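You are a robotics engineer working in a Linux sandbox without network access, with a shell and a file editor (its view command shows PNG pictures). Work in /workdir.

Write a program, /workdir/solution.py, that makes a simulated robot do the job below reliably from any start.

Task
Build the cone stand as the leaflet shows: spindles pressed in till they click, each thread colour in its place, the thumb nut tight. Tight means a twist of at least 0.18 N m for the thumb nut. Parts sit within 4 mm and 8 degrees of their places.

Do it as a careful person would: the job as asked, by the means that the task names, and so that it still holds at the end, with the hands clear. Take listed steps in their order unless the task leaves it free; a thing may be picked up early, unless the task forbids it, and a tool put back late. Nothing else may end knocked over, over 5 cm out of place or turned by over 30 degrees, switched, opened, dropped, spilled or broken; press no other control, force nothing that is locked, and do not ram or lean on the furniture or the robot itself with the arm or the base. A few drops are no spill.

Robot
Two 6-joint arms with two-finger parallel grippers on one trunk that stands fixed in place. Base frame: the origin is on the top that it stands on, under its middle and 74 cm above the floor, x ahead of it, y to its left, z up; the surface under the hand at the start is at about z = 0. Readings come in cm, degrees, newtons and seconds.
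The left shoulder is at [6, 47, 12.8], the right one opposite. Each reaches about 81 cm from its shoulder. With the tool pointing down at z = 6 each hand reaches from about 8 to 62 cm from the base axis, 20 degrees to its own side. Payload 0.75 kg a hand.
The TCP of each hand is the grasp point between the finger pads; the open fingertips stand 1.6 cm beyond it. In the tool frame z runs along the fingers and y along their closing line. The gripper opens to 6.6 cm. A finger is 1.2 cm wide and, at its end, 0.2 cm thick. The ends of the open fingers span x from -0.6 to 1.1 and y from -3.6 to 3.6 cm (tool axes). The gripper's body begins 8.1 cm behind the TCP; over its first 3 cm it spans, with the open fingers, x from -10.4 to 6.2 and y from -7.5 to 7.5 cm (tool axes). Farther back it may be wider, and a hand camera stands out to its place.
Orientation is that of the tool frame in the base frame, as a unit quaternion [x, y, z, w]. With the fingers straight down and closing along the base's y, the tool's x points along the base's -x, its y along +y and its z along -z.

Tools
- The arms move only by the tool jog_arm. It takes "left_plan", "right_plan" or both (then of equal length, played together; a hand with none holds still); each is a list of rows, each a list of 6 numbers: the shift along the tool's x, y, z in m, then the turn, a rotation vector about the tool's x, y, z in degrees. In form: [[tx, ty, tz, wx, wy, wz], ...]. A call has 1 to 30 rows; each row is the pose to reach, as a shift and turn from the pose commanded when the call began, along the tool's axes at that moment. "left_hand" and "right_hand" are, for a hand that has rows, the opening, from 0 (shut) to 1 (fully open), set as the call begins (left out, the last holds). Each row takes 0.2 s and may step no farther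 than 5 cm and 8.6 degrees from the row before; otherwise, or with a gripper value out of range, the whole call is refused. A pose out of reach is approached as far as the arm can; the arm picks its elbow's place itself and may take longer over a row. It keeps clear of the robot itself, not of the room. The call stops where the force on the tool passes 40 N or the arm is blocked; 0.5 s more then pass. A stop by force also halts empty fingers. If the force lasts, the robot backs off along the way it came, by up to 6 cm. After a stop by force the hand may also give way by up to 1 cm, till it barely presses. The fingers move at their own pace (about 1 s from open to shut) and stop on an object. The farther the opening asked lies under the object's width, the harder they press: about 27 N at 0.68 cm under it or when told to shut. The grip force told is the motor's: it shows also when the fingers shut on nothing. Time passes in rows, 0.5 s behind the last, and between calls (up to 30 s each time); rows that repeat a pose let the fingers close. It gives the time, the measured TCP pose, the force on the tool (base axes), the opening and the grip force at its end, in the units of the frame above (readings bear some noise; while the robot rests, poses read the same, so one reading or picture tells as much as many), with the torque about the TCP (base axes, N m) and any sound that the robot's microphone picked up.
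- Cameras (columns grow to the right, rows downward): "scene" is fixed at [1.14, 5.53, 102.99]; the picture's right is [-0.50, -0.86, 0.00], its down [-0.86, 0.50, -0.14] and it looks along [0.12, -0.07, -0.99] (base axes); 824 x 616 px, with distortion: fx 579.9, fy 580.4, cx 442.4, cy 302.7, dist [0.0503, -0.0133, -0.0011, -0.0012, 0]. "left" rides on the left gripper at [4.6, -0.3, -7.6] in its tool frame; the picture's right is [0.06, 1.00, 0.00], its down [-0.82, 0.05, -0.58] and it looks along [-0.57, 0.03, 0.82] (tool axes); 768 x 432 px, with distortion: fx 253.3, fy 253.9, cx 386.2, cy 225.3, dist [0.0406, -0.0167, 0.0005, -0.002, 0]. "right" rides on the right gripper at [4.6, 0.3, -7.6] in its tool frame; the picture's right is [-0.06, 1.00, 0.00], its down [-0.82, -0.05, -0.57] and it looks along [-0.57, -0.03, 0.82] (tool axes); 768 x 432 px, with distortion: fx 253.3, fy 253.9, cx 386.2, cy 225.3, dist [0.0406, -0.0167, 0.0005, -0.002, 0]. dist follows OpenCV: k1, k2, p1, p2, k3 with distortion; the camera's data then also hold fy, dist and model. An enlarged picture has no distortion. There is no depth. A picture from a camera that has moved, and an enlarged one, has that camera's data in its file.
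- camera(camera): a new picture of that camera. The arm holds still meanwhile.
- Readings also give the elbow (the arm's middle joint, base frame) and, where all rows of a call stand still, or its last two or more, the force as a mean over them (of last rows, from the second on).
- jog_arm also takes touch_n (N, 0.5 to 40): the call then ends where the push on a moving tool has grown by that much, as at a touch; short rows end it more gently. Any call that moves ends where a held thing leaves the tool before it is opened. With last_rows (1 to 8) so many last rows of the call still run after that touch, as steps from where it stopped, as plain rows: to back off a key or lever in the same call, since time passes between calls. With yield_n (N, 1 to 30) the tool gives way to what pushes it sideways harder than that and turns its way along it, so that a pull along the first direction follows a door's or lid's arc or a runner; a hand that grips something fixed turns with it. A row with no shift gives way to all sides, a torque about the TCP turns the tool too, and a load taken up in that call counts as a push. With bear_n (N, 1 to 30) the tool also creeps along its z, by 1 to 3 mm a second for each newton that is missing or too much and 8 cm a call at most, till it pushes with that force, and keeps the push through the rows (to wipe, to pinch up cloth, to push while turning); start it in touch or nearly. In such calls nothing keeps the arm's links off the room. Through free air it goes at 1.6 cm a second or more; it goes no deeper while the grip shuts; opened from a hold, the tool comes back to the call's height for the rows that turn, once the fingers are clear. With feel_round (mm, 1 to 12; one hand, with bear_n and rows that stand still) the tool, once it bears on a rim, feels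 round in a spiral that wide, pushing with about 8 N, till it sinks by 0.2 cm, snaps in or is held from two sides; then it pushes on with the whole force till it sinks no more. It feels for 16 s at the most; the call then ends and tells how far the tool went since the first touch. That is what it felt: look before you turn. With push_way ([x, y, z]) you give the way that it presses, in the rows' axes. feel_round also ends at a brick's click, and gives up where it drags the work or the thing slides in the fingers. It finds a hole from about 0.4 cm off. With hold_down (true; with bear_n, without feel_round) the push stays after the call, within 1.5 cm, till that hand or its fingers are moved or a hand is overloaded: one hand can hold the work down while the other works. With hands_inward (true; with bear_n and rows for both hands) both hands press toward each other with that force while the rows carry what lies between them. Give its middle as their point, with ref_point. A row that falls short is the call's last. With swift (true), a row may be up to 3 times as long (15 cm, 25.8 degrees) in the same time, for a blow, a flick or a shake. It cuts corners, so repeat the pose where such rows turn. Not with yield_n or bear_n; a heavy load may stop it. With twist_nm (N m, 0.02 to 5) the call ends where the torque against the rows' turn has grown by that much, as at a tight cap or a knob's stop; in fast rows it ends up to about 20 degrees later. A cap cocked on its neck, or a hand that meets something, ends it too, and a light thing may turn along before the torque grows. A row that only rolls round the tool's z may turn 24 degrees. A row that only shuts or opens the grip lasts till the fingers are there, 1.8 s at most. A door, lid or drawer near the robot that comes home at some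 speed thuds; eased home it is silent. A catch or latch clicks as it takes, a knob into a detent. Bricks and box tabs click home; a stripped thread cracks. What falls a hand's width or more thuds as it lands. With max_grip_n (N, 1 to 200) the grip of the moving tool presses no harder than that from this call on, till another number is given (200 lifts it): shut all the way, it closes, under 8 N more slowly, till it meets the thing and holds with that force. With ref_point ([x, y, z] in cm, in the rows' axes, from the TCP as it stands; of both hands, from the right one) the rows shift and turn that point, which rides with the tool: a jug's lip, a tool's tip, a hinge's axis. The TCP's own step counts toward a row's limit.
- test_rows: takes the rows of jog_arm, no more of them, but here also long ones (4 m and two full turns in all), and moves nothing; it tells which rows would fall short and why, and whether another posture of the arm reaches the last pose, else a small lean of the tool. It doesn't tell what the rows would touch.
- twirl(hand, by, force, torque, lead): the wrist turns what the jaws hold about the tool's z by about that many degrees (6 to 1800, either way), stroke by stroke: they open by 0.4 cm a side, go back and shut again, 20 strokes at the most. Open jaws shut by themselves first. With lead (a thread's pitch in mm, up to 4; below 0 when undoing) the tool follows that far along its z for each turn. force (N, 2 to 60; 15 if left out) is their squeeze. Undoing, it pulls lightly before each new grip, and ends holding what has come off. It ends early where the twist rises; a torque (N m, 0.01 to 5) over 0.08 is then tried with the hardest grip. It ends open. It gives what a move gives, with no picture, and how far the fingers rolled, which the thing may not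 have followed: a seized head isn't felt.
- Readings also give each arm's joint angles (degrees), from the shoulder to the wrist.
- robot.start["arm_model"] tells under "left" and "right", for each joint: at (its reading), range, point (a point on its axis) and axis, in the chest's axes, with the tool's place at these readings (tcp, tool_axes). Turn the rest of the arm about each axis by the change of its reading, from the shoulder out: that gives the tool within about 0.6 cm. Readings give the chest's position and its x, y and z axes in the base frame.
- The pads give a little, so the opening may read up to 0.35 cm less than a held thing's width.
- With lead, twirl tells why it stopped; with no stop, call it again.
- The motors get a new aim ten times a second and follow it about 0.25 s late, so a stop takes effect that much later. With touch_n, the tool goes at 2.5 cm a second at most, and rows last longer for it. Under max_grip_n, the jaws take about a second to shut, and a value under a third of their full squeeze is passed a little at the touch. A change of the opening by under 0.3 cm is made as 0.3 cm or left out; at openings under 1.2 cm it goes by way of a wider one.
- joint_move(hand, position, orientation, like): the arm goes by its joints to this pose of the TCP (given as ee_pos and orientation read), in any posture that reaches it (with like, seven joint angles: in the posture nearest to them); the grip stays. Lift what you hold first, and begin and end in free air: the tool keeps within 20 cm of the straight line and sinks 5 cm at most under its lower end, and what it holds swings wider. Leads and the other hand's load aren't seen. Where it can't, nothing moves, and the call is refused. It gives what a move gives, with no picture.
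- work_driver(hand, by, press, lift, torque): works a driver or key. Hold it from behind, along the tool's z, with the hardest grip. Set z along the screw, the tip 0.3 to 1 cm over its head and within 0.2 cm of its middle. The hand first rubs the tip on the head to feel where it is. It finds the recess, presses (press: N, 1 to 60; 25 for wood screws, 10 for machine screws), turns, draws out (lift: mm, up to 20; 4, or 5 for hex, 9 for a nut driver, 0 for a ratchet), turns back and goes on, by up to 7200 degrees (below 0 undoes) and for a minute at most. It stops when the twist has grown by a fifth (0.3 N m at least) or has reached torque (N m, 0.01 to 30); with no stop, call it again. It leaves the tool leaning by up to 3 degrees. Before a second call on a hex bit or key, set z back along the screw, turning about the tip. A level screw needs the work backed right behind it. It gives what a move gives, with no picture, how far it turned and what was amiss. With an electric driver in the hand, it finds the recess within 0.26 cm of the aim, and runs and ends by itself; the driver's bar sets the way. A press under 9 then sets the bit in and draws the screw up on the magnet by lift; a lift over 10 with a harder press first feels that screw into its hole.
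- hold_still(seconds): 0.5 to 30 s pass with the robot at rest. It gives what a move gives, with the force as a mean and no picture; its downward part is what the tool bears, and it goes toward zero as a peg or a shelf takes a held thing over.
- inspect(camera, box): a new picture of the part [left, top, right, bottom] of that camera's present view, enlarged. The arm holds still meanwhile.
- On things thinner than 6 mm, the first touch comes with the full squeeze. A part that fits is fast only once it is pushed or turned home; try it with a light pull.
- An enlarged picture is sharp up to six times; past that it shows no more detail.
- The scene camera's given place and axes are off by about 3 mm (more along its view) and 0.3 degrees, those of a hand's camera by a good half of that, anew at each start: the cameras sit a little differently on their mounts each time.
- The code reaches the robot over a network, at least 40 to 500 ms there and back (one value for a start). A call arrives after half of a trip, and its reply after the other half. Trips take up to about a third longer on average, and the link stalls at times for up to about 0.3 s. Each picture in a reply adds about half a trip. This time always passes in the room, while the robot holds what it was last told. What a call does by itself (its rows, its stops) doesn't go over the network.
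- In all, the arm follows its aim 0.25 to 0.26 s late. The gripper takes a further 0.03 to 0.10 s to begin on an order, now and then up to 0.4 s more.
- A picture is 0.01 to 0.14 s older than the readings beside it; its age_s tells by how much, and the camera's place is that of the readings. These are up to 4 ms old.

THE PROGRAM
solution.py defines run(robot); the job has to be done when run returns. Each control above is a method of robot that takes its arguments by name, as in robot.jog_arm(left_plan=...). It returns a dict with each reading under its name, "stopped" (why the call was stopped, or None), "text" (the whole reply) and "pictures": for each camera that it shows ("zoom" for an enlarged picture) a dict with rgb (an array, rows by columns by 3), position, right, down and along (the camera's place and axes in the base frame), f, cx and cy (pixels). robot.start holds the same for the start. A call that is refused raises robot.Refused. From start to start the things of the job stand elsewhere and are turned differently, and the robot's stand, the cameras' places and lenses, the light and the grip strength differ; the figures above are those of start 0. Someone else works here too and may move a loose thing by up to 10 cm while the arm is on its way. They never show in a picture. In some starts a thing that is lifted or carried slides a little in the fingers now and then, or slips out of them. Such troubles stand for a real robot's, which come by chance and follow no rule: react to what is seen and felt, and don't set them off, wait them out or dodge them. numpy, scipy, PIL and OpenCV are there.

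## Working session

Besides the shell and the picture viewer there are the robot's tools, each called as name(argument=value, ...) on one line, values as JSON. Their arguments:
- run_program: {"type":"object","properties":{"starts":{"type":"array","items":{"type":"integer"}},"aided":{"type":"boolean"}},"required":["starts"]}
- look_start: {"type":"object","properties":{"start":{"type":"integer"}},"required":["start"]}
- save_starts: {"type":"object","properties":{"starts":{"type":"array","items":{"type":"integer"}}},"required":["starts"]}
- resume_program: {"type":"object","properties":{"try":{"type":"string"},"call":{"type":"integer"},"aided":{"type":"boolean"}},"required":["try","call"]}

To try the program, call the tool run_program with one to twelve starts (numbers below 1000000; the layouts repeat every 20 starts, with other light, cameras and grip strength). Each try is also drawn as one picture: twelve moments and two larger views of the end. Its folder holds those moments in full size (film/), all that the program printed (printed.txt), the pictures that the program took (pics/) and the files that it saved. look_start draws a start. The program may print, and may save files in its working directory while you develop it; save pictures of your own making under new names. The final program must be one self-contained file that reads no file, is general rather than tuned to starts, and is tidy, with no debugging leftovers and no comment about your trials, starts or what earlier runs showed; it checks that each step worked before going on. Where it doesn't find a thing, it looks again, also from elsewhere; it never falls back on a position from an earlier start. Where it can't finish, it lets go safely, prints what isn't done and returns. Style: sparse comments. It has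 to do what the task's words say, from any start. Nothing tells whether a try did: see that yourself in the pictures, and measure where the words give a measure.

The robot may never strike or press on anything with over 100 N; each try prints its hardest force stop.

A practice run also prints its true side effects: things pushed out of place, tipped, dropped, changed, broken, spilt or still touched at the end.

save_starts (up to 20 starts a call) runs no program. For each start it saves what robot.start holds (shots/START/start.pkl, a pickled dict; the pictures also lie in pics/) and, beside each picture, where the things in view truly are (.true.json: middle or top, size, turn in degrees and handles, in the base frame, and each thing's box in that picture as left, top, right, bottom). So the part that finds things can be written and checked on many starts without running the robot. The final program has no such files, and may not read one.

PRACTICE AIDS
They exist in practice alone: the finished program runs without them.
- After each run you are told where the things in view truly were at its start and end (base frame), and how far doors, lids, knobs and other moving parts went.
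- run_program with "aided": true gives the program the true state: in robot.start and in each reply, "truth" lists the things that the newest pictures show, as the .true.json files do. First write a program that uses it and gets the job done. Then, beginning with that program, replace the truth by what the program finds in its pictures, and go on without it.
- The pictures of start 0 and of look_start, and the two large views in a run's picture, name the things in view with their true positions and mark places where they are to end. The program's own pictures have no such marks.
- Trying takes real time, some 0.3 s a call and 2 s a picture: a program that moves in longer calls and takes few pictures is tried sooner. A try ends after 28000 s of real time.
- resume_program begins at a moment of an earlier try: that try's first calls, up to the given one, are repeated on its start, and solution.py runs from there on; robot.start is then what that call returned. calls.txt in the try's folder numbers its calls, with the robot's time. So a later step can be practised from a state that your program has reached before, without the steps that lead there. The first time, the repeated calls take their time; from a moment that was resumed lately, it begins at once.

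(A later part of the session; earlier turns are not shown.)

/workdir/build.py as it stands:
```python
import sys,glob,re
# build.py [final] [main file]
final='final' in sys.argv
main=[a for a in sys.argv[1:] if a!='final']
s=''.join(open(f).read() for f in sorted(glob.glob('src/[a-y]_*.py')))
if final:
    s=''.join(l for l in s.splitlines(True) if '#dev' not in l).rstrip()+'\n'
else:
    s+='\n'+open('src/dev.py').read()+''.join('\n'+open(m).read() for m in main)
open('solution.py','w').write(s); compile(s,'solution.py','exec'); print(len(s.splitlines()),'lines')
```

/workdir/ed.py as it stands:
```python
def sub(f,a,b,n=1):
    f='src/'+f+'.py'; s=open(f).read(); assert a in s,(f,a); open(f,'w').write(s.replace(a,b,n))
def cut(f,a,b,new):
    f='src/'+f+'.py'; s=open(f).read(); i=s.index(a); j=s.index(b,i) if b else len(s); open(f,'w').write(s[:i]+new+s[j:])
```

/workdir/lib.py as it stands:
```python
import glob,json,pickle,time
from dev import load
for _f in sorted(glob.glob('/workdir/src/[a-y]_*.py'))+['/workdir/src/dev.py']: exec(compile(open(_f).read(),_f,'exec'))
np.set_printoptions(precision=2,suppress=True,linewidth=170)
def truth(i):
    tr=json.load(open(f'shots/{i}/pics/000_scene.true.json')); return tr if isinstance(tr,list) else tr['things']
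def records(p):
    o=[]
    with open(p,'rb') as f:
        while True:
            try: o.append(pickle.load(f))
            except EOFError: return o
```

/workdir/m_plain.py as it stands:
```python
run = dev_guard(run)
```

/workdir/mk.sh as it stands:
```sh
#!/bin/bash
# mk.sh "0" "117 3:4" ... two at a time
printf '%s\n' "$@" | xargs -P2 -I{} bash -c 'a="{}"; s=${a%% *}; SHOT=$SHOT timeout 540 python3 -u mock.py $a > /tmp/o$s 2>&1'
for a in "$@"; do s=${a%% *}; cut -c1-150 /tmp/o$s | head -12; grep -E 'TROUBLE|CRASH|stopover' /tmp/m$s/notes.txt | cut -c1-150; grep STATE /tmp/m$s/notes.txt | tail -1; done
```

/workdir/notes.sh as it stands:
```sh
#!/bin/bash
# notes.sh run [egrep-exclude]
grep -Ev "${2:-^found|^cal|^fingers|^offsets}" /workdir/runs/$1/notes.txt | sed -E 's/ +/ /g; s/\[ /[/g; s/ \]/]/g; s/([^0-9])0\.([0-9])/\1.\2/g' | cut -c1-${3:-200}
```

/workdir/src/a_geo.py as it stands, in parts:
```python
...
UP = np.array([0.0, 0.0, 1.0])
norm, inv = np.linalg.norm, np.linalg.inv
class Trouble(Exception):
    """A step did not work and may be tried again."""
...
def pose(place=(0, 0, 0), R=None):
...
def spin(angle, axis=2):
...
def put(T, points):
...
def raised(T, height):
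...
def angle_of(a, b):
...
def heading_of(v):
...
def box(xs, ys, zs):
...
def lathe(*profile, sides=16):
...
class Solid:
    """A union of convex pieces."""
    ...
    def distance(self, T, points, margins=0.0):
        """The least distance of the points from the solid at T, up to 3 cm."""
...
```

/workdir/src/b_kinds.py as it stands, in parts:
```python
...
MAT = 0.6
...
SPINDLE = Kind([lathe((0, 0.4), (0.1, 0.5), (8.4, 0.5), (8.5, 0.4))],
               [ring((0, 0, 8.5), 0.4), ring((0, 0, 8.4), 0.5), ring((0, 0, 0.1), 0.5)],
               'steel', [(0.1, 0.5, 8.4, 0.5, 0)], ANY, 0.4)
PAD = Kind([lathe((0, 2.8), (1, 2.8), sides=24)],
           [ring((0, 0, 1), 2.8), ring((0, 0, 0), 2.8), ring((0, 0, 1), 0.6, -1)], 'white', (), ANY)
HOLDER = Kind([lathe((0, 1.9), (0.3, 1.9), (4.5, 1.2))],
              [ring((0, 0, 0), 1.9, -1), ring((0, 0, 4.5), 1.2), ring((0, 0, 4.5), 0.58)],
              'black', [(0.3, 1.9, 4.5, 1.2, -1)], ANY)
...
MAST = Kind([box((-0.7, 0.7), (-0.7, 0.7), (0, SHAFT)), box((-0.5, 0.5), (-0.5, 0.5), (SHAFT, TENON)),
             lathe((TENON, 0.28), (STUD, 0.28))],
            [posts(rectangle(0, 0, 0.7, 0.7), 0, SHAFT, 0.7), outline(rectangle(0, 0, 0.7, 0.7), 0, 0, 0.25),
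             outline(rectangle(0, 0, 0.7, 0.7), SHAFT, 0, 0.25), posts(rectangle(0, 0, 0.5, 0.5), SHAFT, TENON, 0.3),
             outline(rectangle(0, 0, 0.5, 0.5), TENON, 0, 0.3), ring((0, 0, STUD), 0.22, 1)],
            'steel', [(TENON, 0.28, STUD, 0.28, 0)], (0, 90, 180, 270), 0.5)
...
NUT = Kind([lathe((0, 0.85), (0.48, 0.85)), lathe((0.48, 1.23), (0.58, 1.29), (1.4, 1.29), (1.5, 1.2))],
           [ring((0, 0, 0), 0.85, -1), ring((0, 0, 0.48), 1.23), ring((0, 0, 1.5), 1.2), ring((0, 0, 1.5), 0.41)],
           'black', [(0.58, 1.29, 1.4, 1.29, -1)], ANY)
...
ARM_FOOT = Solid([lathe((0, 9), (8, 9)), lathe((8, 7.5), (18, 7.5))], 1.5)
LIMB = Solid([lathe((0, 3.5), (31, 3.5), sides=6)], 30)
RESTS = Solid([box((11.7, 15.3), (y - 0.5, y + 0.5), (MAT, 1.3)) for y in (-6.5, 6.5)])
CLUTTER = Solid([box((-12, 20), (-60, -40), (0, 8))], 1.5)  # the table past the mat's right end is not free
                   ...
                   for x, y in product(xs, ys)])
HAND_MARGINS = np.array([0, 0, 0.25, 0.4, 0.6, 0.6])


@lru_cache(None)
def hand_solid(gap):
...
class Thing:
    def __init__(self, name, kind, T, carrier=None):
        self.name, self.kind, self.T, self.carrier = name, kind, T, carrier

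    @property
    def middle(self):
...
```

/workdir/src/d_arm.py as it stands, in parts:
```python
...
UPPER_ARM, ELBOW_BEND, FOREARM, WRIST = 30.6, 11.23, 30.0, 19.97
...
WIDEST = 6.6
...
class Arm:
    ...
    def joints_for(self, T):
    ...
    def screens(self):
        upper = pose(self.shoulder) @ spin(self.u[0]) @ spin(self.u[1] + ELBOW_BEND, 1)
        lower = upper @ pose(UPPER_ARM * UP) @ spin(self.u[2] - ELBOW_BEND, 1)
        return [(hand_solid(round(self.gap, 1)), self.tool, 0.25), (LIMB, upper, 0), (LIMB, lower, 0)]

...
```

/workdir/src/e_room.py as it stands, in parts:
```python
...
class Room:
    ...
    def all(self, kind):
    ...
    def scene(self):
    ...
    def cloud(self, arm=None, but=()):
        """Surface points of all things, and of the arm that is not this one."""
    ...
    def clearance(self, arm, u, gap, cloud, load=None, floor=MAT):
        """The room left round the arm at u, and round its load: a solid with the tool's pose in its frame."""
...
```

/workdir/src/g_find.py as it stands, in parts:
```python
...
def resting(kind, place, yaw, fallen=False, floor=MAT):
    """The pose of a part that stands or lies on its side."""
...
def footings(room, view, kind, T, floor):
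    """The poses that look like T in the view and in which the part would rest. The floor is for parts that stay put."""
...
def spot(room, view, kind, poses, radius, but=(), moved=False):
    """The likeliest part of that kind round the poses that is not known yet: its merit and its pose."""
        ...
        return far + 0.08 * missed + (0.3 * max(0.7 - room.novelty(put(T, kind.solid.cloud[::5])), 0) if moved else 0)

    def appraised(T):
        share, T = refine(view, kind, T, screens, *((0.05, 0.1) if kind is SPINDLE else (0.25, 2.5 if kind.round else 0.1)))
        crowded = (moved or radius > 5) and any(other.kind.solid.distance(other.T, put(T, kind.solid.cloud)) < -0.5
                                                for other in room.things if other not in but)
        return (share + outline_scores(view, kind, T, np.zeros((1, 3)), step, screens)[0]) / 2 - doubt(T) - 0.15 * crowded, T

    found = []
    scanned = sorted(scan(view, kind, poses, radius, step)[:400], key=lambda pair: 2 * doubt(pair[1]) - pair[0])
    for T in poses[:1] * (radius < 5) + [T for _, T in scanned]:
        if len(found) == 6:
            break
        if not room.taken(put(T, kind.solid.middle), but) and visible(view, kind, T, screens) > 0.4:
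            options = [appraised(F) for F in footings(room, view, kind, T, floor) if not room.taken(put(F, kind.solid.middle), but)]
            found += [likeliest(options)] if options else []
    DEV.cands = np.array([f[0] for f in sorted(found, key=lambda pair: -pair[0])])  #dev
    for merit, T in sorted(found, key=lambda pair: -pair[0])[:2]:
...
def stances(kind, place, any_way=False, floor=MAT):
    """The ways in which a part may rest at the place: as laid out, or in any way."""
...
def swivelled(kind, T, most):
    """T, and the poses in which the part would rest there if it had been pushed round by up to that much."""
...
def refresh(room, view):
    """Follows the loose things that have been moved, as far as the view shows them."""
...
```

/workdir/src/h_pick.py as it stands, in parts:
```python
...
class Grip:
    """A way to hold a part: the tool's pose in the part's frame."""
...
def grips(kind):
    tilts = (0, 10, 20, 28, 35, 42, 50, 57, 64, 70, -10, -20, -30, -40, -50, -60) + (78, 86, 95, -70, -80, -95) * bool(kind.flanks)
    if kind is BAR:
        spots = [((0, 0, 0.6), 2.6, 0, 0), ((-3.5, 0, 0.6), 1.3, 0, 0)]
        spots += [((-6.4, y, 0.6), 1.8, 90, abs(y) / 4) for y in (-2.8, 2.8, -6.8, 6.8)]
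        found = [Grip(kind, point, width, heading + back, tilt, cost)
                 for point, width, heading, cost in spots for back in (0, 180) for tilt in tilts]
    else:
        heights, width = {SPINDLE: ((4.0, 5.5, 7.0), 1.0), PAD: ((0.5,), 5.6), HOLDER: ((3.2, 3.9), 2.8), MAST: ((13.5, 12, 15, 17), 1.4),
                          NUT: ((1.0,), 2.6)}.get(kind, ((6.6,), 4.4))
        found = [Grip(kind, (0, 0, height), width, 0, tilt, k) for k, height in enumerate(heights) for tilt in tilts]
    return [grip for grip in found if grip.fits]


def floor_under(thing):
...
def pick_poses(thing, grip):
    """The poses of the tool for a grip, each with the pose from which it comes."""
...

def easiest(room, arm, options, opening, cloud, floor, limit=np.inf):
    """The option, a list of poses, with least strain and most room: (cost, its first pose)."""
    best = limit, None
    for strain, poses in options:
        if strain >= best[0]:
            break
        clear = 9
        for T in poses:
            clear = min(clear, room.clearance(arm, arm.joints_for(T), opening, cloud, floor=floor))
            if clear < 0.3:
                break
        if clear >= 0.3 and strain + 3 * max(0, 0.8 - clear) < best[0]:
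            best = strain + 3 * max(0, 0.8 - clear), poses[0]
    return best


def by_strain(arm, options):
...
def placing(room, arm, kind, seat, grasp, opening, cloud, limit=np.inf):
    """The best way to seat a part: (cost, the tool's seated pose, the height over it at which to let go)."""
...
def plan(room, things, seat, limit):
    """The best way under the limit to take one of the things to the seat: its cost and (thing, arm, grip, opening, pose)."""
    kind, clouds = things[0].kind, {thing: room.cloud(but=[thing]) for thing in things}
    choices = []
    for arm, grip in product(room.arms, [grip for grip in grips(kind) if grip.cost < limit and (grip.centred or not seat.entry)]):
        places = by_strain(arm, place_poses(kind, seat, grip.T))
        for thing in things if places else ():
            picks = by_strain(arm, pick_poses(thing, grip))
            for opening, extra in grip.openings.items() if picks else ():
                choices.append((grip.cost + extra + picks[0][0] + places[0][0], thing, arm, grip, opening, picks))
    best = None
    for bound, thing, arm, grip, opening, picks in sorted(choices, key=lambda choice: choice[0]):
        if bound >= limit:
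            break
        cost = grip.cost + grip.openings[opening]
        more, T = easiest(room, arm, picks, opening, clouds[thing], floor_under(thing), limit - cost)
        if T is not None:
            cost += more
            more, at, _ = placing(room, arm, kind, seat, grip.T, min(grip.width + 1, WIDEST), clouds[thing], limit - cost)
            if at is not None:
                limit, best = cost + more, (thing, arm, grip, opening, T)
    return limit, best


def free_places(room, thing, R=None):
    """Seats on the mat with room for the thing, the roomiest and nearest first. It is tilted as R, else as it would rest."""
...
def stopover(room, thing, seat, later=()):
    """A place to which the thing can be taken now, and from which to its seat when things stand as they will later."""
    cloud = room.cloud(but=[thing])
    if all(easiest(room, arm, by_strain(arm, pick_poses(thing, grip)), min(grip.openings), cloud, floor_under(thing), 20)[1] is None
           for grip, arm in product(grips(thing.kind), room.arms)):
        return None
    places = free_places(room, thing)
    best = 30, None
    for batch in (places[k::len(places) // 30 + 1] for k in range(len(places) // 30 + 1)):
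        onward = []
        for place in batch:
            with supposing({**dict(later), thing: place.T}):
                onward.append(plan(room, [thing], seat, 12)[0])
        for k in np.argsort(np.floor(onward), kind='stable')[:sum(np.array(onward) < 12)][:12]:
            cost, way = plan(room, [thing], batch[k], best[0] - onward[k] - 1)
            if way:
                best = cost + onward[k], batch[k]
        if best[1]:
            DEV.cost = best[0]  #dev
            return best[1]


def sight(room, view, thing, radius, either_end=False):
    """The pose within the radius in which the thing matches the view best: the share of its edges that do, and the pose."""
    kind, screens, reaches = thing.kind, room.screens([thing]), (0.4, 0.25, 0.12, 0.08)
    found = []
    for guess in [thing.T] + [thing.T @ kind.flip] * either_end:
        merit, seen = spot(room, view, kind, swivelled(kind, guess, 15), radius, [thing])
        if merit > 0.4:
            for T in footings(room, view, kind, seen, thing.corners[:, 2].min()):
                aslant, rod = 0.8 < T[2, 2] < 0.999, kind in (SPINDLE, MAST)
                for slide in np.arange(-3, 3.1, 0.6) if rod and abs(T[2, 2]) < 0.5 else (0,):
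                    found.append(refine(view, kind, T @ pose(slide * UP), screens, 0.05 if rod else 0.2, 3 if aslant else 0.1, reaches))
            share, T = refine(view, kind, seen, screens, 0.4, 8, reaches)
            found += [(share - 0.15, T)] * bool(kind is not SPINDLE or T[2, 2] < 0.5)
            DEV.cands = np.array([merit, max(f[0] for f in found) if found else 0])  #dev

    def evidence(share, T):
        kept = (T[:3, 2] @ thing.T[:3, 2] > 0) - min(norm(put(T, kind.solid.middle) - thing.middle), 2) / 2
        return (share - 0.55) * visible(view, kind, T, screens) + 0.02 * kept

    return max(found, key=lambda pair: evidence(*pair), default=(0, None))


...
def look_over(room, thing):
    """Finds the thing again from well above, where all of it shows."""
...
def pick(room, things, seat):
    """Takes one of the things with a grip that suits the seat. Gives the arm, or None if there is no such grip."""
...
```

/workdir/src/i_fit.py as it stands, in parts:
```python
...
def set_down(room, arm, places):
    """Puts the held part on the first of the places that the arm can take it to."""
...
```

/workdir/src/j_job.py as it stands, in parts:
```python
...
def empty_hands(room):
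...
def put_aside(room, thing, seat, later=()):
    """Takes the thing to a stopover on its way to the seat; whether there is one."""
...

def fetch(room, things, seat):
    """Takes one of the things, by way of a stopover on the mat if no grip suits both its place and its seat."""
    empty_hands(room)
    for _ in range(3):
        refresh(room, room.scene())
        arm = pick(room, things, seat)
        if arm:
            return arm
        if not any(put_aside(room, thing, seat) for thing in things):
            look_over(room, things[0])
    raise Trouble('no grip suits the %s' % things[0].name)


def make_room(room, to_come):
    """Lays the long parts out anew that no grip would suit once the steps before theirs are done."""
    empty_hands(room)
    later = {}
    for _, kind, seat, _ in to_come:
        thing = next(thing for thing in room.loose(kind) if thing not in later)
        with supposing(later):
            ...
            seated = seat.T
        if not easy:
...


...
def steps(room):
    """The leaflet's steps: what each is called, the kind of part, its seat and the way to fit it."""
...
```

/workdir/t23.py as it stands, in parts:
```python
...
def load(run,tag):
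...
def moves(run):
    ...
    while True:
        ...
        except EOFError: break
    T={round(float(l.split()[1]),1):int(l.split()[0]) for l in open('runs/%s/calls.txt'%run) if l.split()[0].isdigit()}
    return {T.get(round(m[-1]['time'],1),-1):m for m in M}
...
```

View /tmp/x.jpg

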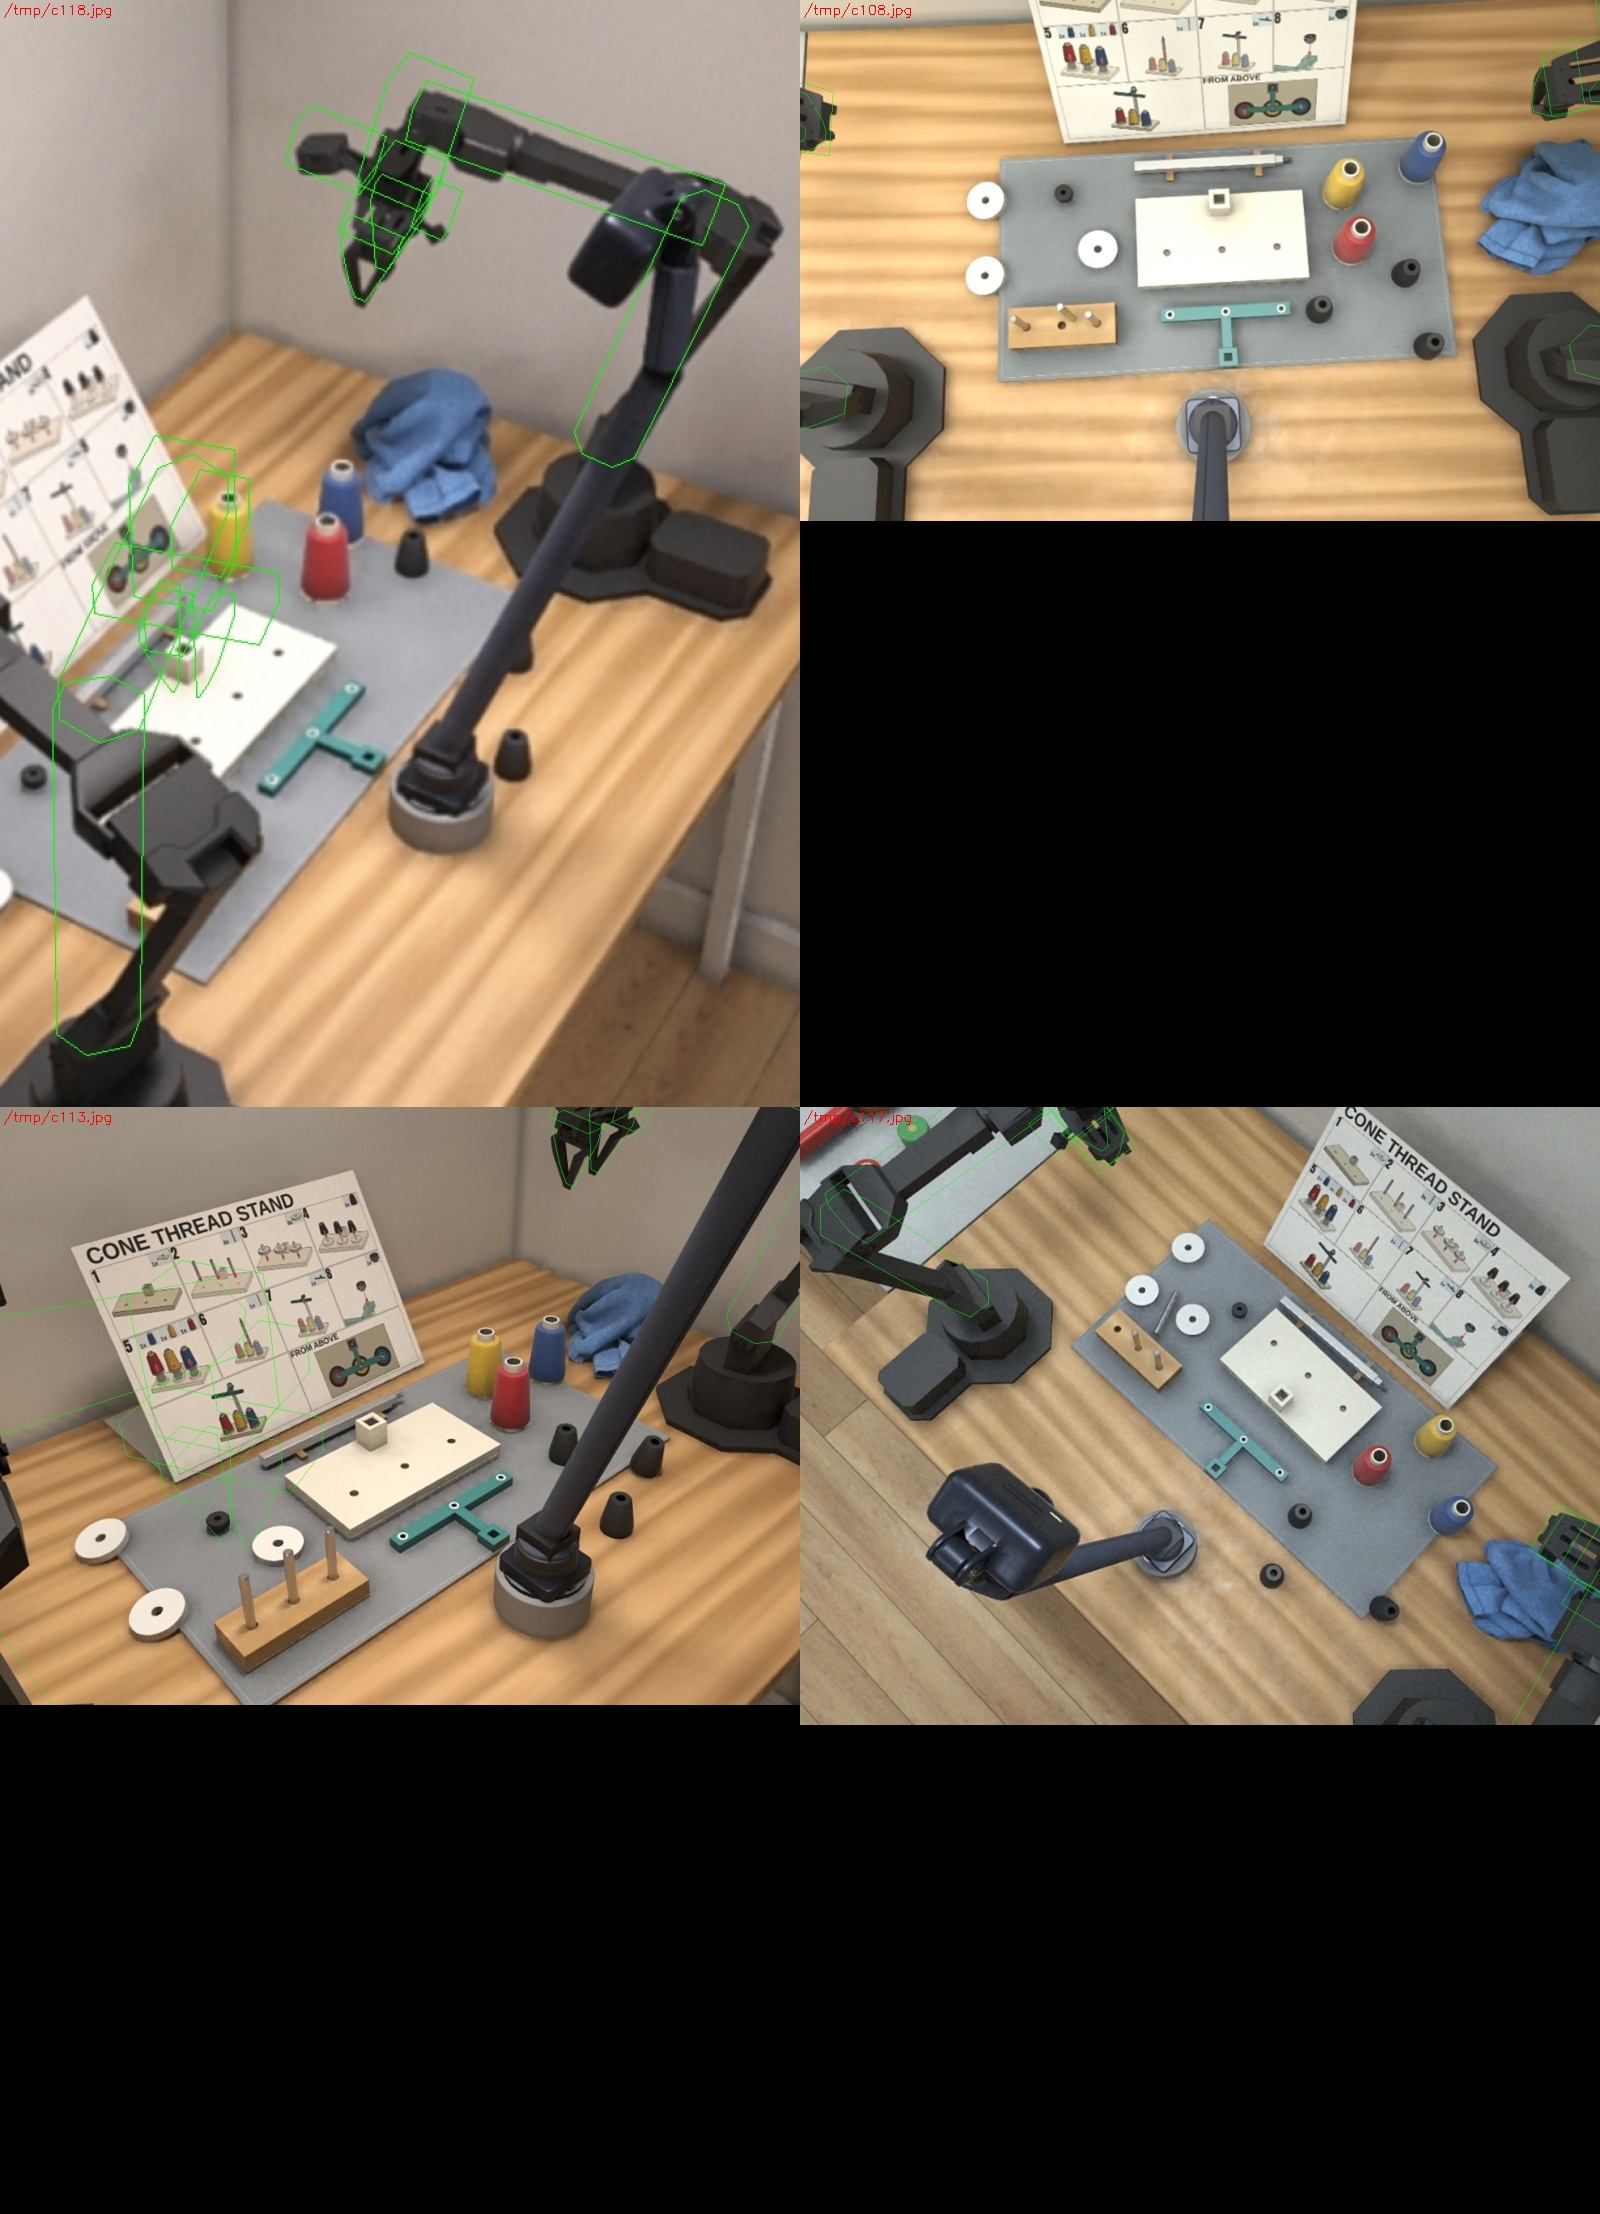

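```bash
cd /workdir && sed -n 55,64p runs/022_start118/calls.txt | cut -c1-100; python3 - <<'EOF'
from t23 import *
M=moves('022_start118'); print([k for k in sorted(M) if 50<k<66])
EOF
```

```text
55 159.1 s jog_arm
56 161.6 s hold_still
57 165.3 s jog_arm
58 165.3 s camera
59 185.8 s jog_arm
60 185.8 s camera
61 190.9 s jog_arm
62 190.9 s camera
63 196.4 s jog_arm
64 196.5 s camera
[51, 52, 53, 54, 55, 58, 60, 62, 63]
```

```bash
cd /workdir && sed -i "s/if l.split()\[0\].isdigit()}/if l.split()[0].isdigit() and 'jog_arm' in l}/" t23.py && python3 - <<'EOF'
from ed import *
sub('d_arm','''        upper = pose(self.shoulder) @ spin(self.u[0]) @ spin(self.u[1] + ELBOW_BEND, 1)
        lower = upper @ pose(UPPER_ARM * UP) @ spin(self.u[2] - ELBOW_BEND, 1)
        return [(hand_solid(round(self.gap, 1)), self.tool, 0.25), (LIMB, upper, 0), (LIMB, lower, 0)]''','''        upper = pose(self.shoulder) @ spin(self.u[0]) @ spin(self.u[1] + ELBOW_BEND, 1)
        lower = upper @ pose(UPPER_ARM * UP) @ spin(self.u[2] - ELBOW_BEND, 1)
        return [(hand_solid(round(self.gap, 1)), self.tool, 0.25), (UPPER_LIMB, upper, 0), (LOWER_LIMB, lower, 0)]''')
sub('b_kinds','''LIMB = Solid([lathe((0, 3.5), (31, 3.5), sides=6)], 30)
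''','''UPPER_LIMB = Solid([np.vstack([box((-3, 3), (-3, 3), (0,)), box((-8, -2), (-4, 4), (26, 32))]), box((-7, 3), (-4.5, 4.5), (27, 34))], 30)
LOWER_LIMB = Solid([np.vstack([lathe((0, 5), sides=6), lathe((10, 3.5), (32, 3.5), sides=6)])], 30)
''')
EOF
grep -n LIMB src/*.py | cut -c1-60; python3 t37.py; python3 mont.py /tmp/x.jpg 2 700 /tmp/c118.jpg /tmp/c117.jpg
```

```text
src/b_kinds.py:104:UPPER_LIMB = Solid([np.vstack([box((-3, 3
src/b_kinds.py:105:LOWER_LIMB = Solid([np.vstack([lathe((0, 
src/d_arm.py:224:        return [(hand_solid(round(self.gap,
```

View /tmp/x.jpg

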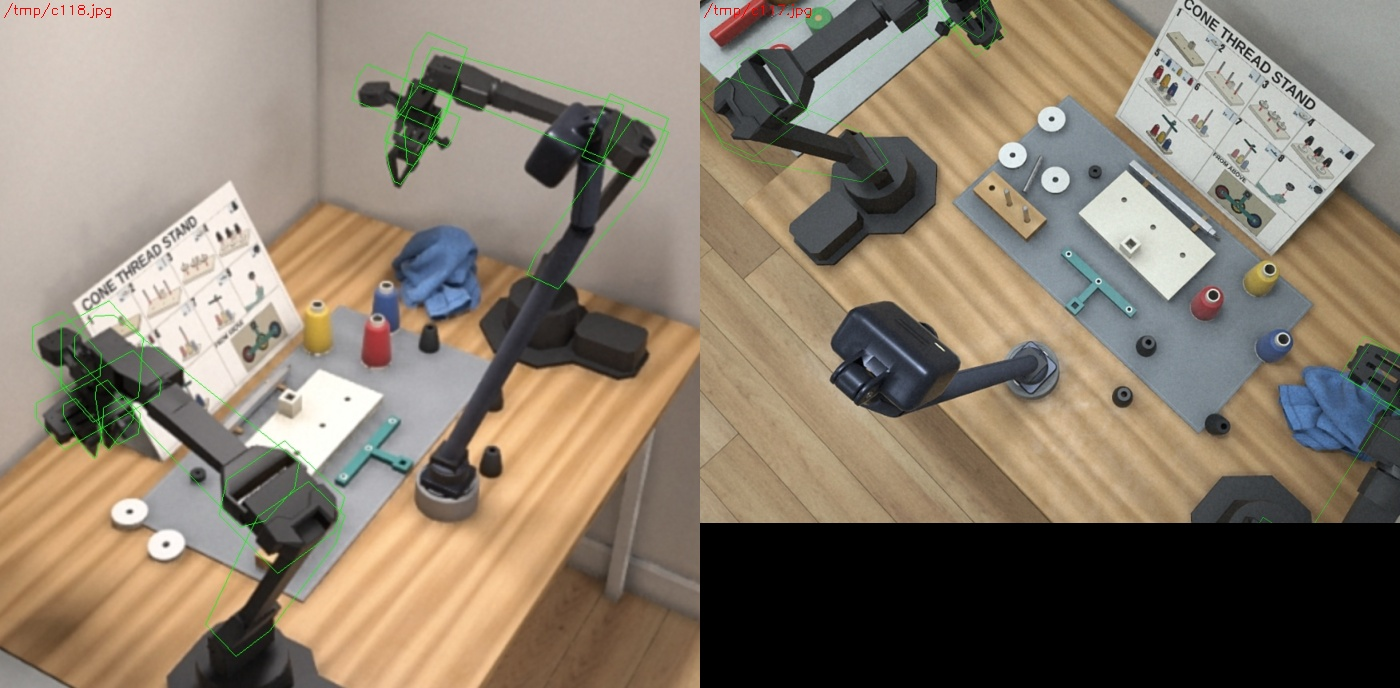

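```bash
cd /workdir && sed -i 's/lathe((10, 3.5), (32, 3.5), sides=6)/lathe((10, 3), (32, 3.3), sides=6)/' src/b_kinds.py; rm -f /tmp/w/notes.txt; (python3 t36.py 022_start{102,105,106,108,109,111} > /tmp/a1 2>&1 &  python3 t36.py 022_start{113,114,115,116,117,118} > /tmp/a2 2>&1; wait); cat /tmp/a1 /tmp/a2 | sed -E 's/\| true.*ERR/ERR/' | awk '{e=$(NF-1)} e>0.75 || /spindle/' | cut -c1-170
```

```text
102 29 spindle views 2/4 [13.7 24.3  7.2] 1.00 ERR 0.6 14s
105 33 spindle views 6/9 [13.7 30.   3.5] 0.00 ERR 0.6 27s
106 31 spindle views 3/6 [16.7 19.3  7.2] 1.00 ERR 0.2 21s
106 497 thumb nut views 3/3 [41.9 14.2  0.7] 1.00 ERR 0.8 30s
108 30 spindle views 1/2 [15.7 18.9  7.2] 1.00 ERR 0.4 4s
109 53 spindle views 4/4 [14.5 26.1  7.2] 1.00 ERR 2.0 23s
109 183 cone holder views 1/1 [ 12.2 -24.8   2.2] -0.13 ERR 1.2 3s
111 53 spindle views 2/2 [13.5 25.8  5.7] 1.00 ERR 1.1 13s
113 52 spindle views 2/2 [14.2 25.5  5.5] 1.00 ERR 0.6 13s
114 48 spindle views 2/4 [17.3 30.8  5.5] 1.00 ERR 0.7 13s
116 43 spindle views 4/4 [15.8 21.9  7.2] 1.00 ERR 0.2 20s
117 40 spindle views 3/4 [27.7 27.9  1.1] -0.00 ERR 0.6 22s
118 56 spindle views 3/9 [16.3 19.3  7.2] 1.00 ERR 0.7 23s
118 187 mast views 9/9 [35.7  1.1  2. ] 0.00 ERR 3.6 102s
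```

```bash
cd /workdir && python3 - <<'EOF'
from ed import *
cut('h_pick','''    found = []
    for guess in [thing.T] + [thing.T @ kind.flip] * either_end:''','''                aslant, rod =''','''    guesses, found = [thing.T] + [thing.T @ kind.flip] * either_end, []
    if kind is SPINDLE and not thing.carrier:
        guesses += [raised(thing.T, rise) for rise in (-1.9, 1.9)]  # in a hole of the block or on its top
    elif kind.round and thing.T[2, 2] < 0.5:
        guesses += stances(kind, thing.middle)
    for guess in guesses:
        merit, seen = spot(room, view, kind, swivelled(kind, guess, 15), radius, [thing])
        if merit > 0.4:
            for T in footings(room, view, kind, seen, put(guess, kind.solid.corners)[:, 2].min()):
''')
EOF
for s in 109:267 111:186; do r=${s%:*}; c=${s#*:}; ./notes.sh 022_start$r 'trim|gauge|watch|^again|^rating' 140 | awk "/STATE lost$c /{p=1} p" | head -16; done
```

```text
STATE lost267 call 267 time 676.5
refresh yellow cone .32 [9.98 -6.21 .04]
refresh yellow cone .4 [13.89 -9.73 -.64]
REFOUND yellow cone [41.6 -14.21 2.88] [.03 .99 -.11]
 TRUE refound thread cone [24.9, -21.9, 5.4] -76. 0 [.6, 10.2]
 TRUE refound thread cone [42.1, -14.2, 2.5] -70. 97 [-.9, 5.9]
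 TRUE refound thread cone [38.0, -32.2, 5.4] 158. 0 [.6, 10.2]
stopover yellow cone None None
locate yellow cone [.77 .56 .97 .43 .97] moved [.38 .65 -.84] z 2.59 tilt 93.3
stopover yellow cone None None
locate yellow cone [.81 .67 1. .51 1.] moved [-.05 -.11 .14] z 2.73 tilt 94.72
stopover yellow cone None None
locate yellow cone [.81 .64 1. .5 1.] moved [.02 -.02 .04] z 2.77 tilt 94.89
TROUBLE Trouble('no grip suits the yellow cone') call 285
stopover yellow cone None None
locate yellow cone [.81 .63 1. .48 .97] moved [-.01 .08 -.12] z 2.64 tilt 93.75
STATE lost186 call 186 time 333.
refresh cone holder .28 [6.98 -3.81 -1.14]
refresh blue cone .51 [.32 .77 -.43]
refresh cone holder .37 [7.12 -3.88 -1.15]
REFOUND cone holder [27.08 -35.23 1.52] [.18 .97 -.15]
 TRUE refound cone holder [11.7, -29.0, 2.9] -171. 0 [.6, 5.1]
 TRUE refound cone holder [5.7, -19.6, 2.5] -55. 10 [-.1, 5.2]
 TRUE refound cone holder [26.8, -34.9, 1.6] 165. 101 [-1.2, 4.5]
refresh blue cone .53 [-.21 .61 -.36]
stopover cone holder None None
locate cone holder [.91 .78 .58 .64 .62] moved [-.12 -.05 .23] z 2.1 tilt 100.57
refresh blue cone .53 [-.21 .6 -.34]
stopover cone holder None None
locate cone holder [.91 .78 .58 .6 .58] moved [.01 .03 0.] z 2.1 tilt 100.46
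refresh blue cone .53 [-.24 .59 -.34]
stopover cone holder None None
```

```bash
cd /workdir && cat > t38.py <<'EOF'
from t23 import *
import os,time
def case(run,tag,name,step,mid,ax):
    os.chdir('/workdir'); room=load(run,tag); os.chdir('/tmp/w')
    for a in room.arms: a.u=a.home.copy(); a.gap=6.6; a.held=None
    th=[t for t in room.things if t.name==name and not t.carrier]; th=min(th,key=lambda t:norm(t.middle-mid))
    th.T=resting(th.kind,mid,heading_of(ax)-90+180*0,True,MAT)
    if th.T[:2,2]@np.array(ax)<0: th.T=resting(th.kind,mid,heading_of(ax)+90,True,MAT)
    seat=list(steps(room))[step][2]; return room,th,seat
if __name__=='__main__':
  for a in (('022_start109','lost267','yellow cone',9,np.array((42,-14,2.9)),(.03,.99)),('022_start111','lost186','cone holder',6,np.array((26.8,-34.9,1.6)),(.18,.97))):
    room,th,seat=case(*a); print(th.middle,th.T[:3,2]); cloud=room.cloud(but=[th])
    for arm in room.arms:
        for g in grips(th.kind):
            o=by_strain(arm,pick_poses(th,g))
            c,T=easiest(room,arm,o,min(g.openings),cloud,floor_under(th),99)
            pl=placing(room,arm,th.kind,seat,g.T,min(g.width+1,WIDEST),cloud)
            if o: print(arm.name,round(angle_of(g.T[:3,2],-UP)),round(g.cost,1),len(o),'strain %.1f'%o[0][0],'pick %.1f'%c,'place %.1f'%pl[0],'clear %.1f'%max(min(room.clearance(arm,arm.joints_for(T),min(g.openings),cloud,floor=floor_under(th)) for T in p) for _,p in o))
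    t0=time.time(); print(plan(room,[th],seat,20)[0]); s=stopover(room,th,seat); print(s and s.T[:3,3],time.time()-t0)
EOF
python3 t38.py
```

```text
[ 42.   -14.     2.94] [ 0.03  1.   -0.08]
left 28 0.9 3 strain 1.3 pick 99.0 place 0.3 clear -5.7
left 35 1.3 3 strain 1.2 pick 99.0 place 0.3 clear -3.9
left 42 1.7 3 strain 1.2 pick 99.0 place 0.7 clear -2.0
left 50 2.2 2 strain 1.2 pick 99.0 place 1.3 clear -0.5
left 57 2.6 2 strain 1.9 pick 99.0 place 1.4 clear -0.4
left 64 3.1 1 strain 4.1 pick 99.0 place 1.6 clear -0.3
left 30 2.0 3 strain 1.6 pick 99.0 place 1.2 clear -1.1
left 40 2.5 3 strain 1.1 pick 99.0 place 1.2 clear -0.6
left 50 3.2 2 strain 0.5 pick 99.0 place 1.2 clear -0.5
left 60 3.8 1 strain 2.4 pick 99.0 place 1.2 clear -0.3
right 64 3.1 1 strain 2.9 pick 99.0 place 1.8 clear -0.3
right 70 3.6 1 strain 0.7 pick 99.0 place 1.9 clear -0.2
right 60 3.8 1 strain 6.0 pick 99.0 place 1.1 clear -0.3
right 78 4.2 2 strain 0.1 pick 99.0 place 2.3 clear -0.1
right 86 4.9 3 strain 0.1 pick 99.0 place 2.9 clear 0.1
right 95 5.6 3 strain 0.1 pick 99.0 place 4.5 clear 0.2
right 70 4.6 2 strain 1.9 pick 99.0 place 3.0 clear -0.1
right 80 5.4 2 strain 1.6 pick 99.0 place inf clear 0.1
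right 95 6.6 3 strain 1.2 pick 99.0 place inf clear 0.2
20
None 0.32172107696533203
[ 26.8  -34.9    2.15] [ 0.18  0.97 -0.16]
right 28 0.9 3 strain 0.1 pick 99.0 place 0.3 clear -7.5
right 35 1.3 3 strain 0.1 pick 99.0 place 0.6 clear -5.9
right 42 1.7 3 strain 0.1 pick 99.0 place 1.1 clear -4.1
right 50 2.2 3 strain 0.1 pick 99.0 place 1.5 clear -2.8
right 57 2.6 3 strain 0.1 pick 99.0 place 1.7 clear -2.7
right 64 3.1 3 strain 0.1 pick 99.0 place 1.8 clear -2.6
right 70 3.6 3 strain 0.1 pick 99.0 place 1.9 clear -2.4
right 30 2.0 2 strain 2.0 pick 99.0 place 0.9 clear -3.9
right 40 2.5 2 strain 1.5 pick 99.0 place 0.9 clear -2.8
right 50 3.2 2 strain 1.5 pick 99.0 place 0.9 clear -1.7
right 60 3.8 2 strain 1.4 pick 99.0 place 2.6 clear -1.0
right 78 4.2 3 strain 0.1 pick 99.0 place 6.9 clear -1.6
right 86 4.9 3 strain 0.1 pick 99.0 place inf clear -0.8
right 95 5.6 3 strain 0.1 pick 99.0 place inf clear -0.5
right 70 4.6 2 strain 1.4 pick 99.0 place inf clear -1.2
right 80 5.4 3 strain 1.3 pick 99.0 place inf clear -0.8
right 95 6.6 3 strain 1.1 pick 99.0 place inf clear -0.6
right 28 1.9 3 strain 0.2 pick 99.0 place 0.3 clear -7.6
right 35 2.3 3 strain 0.1 pick 99.0 place 0.5 clear -6.1
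right 42 2.7 3 strain 0.1 pick 99.0 place 1.1 clear -4.3
right 50 3.2 3 strain 0.1 pick 99.0 place 1.5 clear -2.7
right 57 3.6 3 strain 0.1 pick 99.0 place 1.6 clear -2.6
right 64 4.1 3 strain 0.1 pick 99.0 place 1.8 clear -2.7
right 70 4.6 3 strain 0.1 pick 99.0 place 1.9 clear -2.4
right 30 3.0 2 strain 2.0 pick 99.0 place 0.9 clear -3.9
right 40 3.5 2 strain 1.5 pick 99.0 place 0.9 clear -3.1
right 50 4.2 2 strain 1.5 pick 99.0 place 0.9 clear -1.7
right 60 4.8 2 strain 1.4 pick 99.0 place 2.0 clear -0.7
right 78 5.2 3 strain 0.1 pick 99.0 place 4.5 clear -1.8
right 86 5.9 3 strain 0.1 pick 99.0 place inf clear -0.9
right 95 6.6 3 strain 0.1 pick 99.0 place inf clear -0.6
right 70 5.6 2 strain 1.4 pick 99.0 place 4.6 clear -0.9
right 80 6.4 3 strain 1.3 pick 99.0 place inf clear -0.9
right 95 7.6 3 strain 1.1 pick 99.0 place inf clear -0.6
20
None 0.7239596843719482
```

```bash
cd /workdir && python3 - <<'EOF'
from ed import *
cut('h_pick','''        heights, width = {SPINDLE''','''    return [grip for grip in found''','''        spots = {SPINDLE: ((4.0, 1.0), (5.5, 1.0), (7.0, 1.0)), PAD: ((0.5, 5.6),), HOLDER: ((3.2, 2.8), (3.9, 2.8), (1.6, 3.4)),
                 MAST: ((13.5, 1.4), (12, 1.4), (15, 1.4), (17, 1.4)), NUT: ((1.0, 2.6),)}.get(kind, ((6.6, 4.4), (4.2, 4.8), (2.0, 5.15)))
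        found = [Grip(kind, (0, 0, height), width, 0, tilt, k + 2 * (width > spots[0][1]))
                 for k, (height, width) in enumerate(spots) for tilt in tilts]
''')
sub('h_pick','def easiest(room, arm, options, opening, cloud, floor, limit=np.inf):','def easiest(room, arm, options, opening, cloud, floor, limit=np.inf, margin=MARGIN):')
sub('h_pick','''            if clear < 0.3:
                break
        if clear >= 0.3 and''','''            if clear < margin:
                break
        if clear >= margin and''')
sub('h_pick','floor_under(thing), limit - cost)','floor_under(thing), limit - cost, thing.margin)')
sub('h_pick','''    cloud = room.cloud(but=[thing])
    if all(easiest(room, arm, by_strain(arm, pick_poses(thing, grip)), min(grip.openings), cloud, floor_under(thing), 20)[1] is None
''','''    cloud, floor = room.cloud(but=[thing]), floor_under(thing)
    if all(easiest(room, arm, by_strain(arm, pick_poses(thing, grip)), min(grip.openings), cloud, floor, 20, thing.margin)[1] is None
''')
sub('b_kinds','''        self.name, self.kind, self.T, self.carrier = name, kind, T, carrier
''','''        self.name, self.kind, self.T, self.carrier = name, kind, T, carrier
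        self.margin = MARGIN  # the room that the hand needs on its way in
''')
sub('b_kinds','''HAND_MARGINS = np.array([0, 0, 0.25, 0.4, 0.6, 0.6])
''','''HAND_MARGINS = np.array([0, 0, 0.25, 0.4, 0.6, 0.6])
MARGIN = 0.3
''')
cut('j_job','def fetch(','def make_room','''def clear_round(room, thing):
    """Takes a loose part away that is close beside the thing; whether there was one."""
    outline = put(thing.T, thing.kind.solid.cloud)
    for other in room.things:
        if other is not thing and other.kind.round and not other.carrier and other.kind.solid.distance(other.T, outline) < 2.5:
            places = [place for place in free_places(room, other) if norm(place.T[:3, 3] - thing.middle) > 12]
            for place in places[:30:3]:
                arm = pick(room, [other], place)
                if arm:
                    set_down(room, arm, [place] + places)
                    return True
    return False


def fetch(room, things, seat):
    """Takes one of the things, by way of a stopover on the mat if no grip suits both its place and its seat."""
    empty_hands(room)
    for attempt in range(4):
        refresh(room, room.scene())
        arm = pick(room, things, seat)
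        if arm:
            return arm
        if not any(put_aside(room, thing, seat) for thing in things):
            if not attempt:
                look_over(room, things[0])
            elif not clear_round(room, things[0]):
                things[0].margin = max(things[0].margin - 0.3, -0.6)
    raise Trouble('no grip suits the %s' % things[0].name)


''')
EOF
cat >> t38.py <<'EOF'
    for m in (0,-.3,-.6):
        th.margin=m; t0=time.time(); print(m,plan(room,[th],seat,20)[0]); s=stopover(room,th,seat); print(s and s.T[:3,3],time.time()-t0)
EOF
python3 t38.py | grep -v "pick 99"
```

```text
[ 42.   -14.     2.94] [ 0.03  1.   -0.08]
20
None 0.9919924736022949
0 11.540954048611622
[ 15.65 -22.27   3.33] 26.25730276107788
-0.3 9.586525232876435
[ 15.65 -22.27   3.33] 26.42567801475525
-0.6 8.675573038691779
[29.96 23.39  3.33] 25.16392230987549
[ 26.8  -34.9    2.15] [ 0.18  0.97 -0.16]
20
None 1.0942654609680176
0 20
None 1.111469030380249
-0.3 20
None 1.1014115810394287
-0.6 20
[ 17.97 -24.27   2.52] 31.793129205703735
```

```bash
cd /workdir && python3 build.py m_plain.py && ./mk.sh "103 2:8 8:5 12:6" "111 7:7 11:8" ; ./notes.sh 023_start202 'trim|gauge|watch|^again|^rating' 140 | awk "/STATE step12/{p=1} p" | head -24
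```

```text
2203 lines
DROP steel spindle [21.53 26.62  1.1 ] [0.02 1.   0.  ] False
DROP cone holder [ 33.73 -33.1    2.15] [-0.97 -0.18 -0.16] False
DROP thread guide bar [33.09 25.5   1.2 ] [0. 0. 1.] False
The cone stand is built.
103 calls 675 sim 1274 cpu 121
TROUBLE Lost('the spindle is not where it was') call 75
TROUBLE Lost('the cone holder is not where it was') call 237
stopover guide bar [ -9.  -27.    1.2] -90.14
TROUBLE Lost('the guide bar is not where it was') call 347
stopover guide bar [ -6.  -24.    1.2] -0.14
STATE step14 call 567 time 942.4
DROP cone holder [ 13.32 -32.75   2.15] [-0.92  0.36 -0.16] False
DROP cone holder [ 12.1  -24.91   2.15] [ 0.85  0.51 -0.16] False
The cone stand is built.
111 calls 672 sim 1282 cpu 153
TROUBLE Lost('the cone holder is not where it was') call 205
stopover cone holder [ -9.   -27.     2.15] 149.9
TROUBLE Lost('the cone holder is not where it was') call 301
stopover guide bar [ -9.  -27.    1.2] 179.9
STATE step14 call 564 time 948.2
STATE step12 call 70 time 165.8
stopover guide bar [-9. -24. 1.2] -179.23
plan guide bar right 4.61 3.5 tilt 20. at [-3.5 0. 1.13] [75.71 29.71 89.59 18.38 66.44 -115.81]
explore [.96 3.]
 explored 55 4
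locate guide bar [.93 .97] .97 moved [-.2 .11 .17] z .71 tilt .03
plan guide bar right 4.93 4.8 tilt 35. at [0. 0. 1.2] [74.6 32.7 88.87 32.66 72.73 -122.61]
locate guide bar [.8 .92] .92 moved [-.02 -.01 .02] z .73 tilt .01
 at [-.06 .03 .09] F [.8 .3 1.6]
grip guide bar 2.52 2.6 [-.05 .03 .1] 23.8
 sunk .45 [-.11 -.12] Fz -.9
 sunk .07 [.06 -0.] Fz 21.1
plan guide bar right 6.27 4.8 tilt 28. at [0. 0. 1.17] [56.57 -1.07 140.34 24.08 59.65 -142.66]
locate guide bar [.79 .89] .89 moved [-.04 .01 .17] z .77 tilt .01
 at [.01 -0. .07] F [1.8 1.4 -1.1]
grip guide bar 2.52 2.6 [-.04 .01 -.06] 24.3
 in hand .7 [.16 0. -1.07] [.13 45.65 -.09]
lined guide bar [1. .62 .49] [-.29 .68 -.4] [-.86 43.14 .25] release 0.
TROUBLE Unfit('the guide bar cannot be fitted as it is held') call 107
 sunk .45 [-.29 .04] Fz 7.3
 sunk .42 [-.27 -0.] Fz 19.5
stopover guide bar None None
locate guide bar [.91 .99] .99 moved [-1.61 -.26 -.69] z .82 tilt .01
refresh foam pad .44 [-.03 .05 .09]
```

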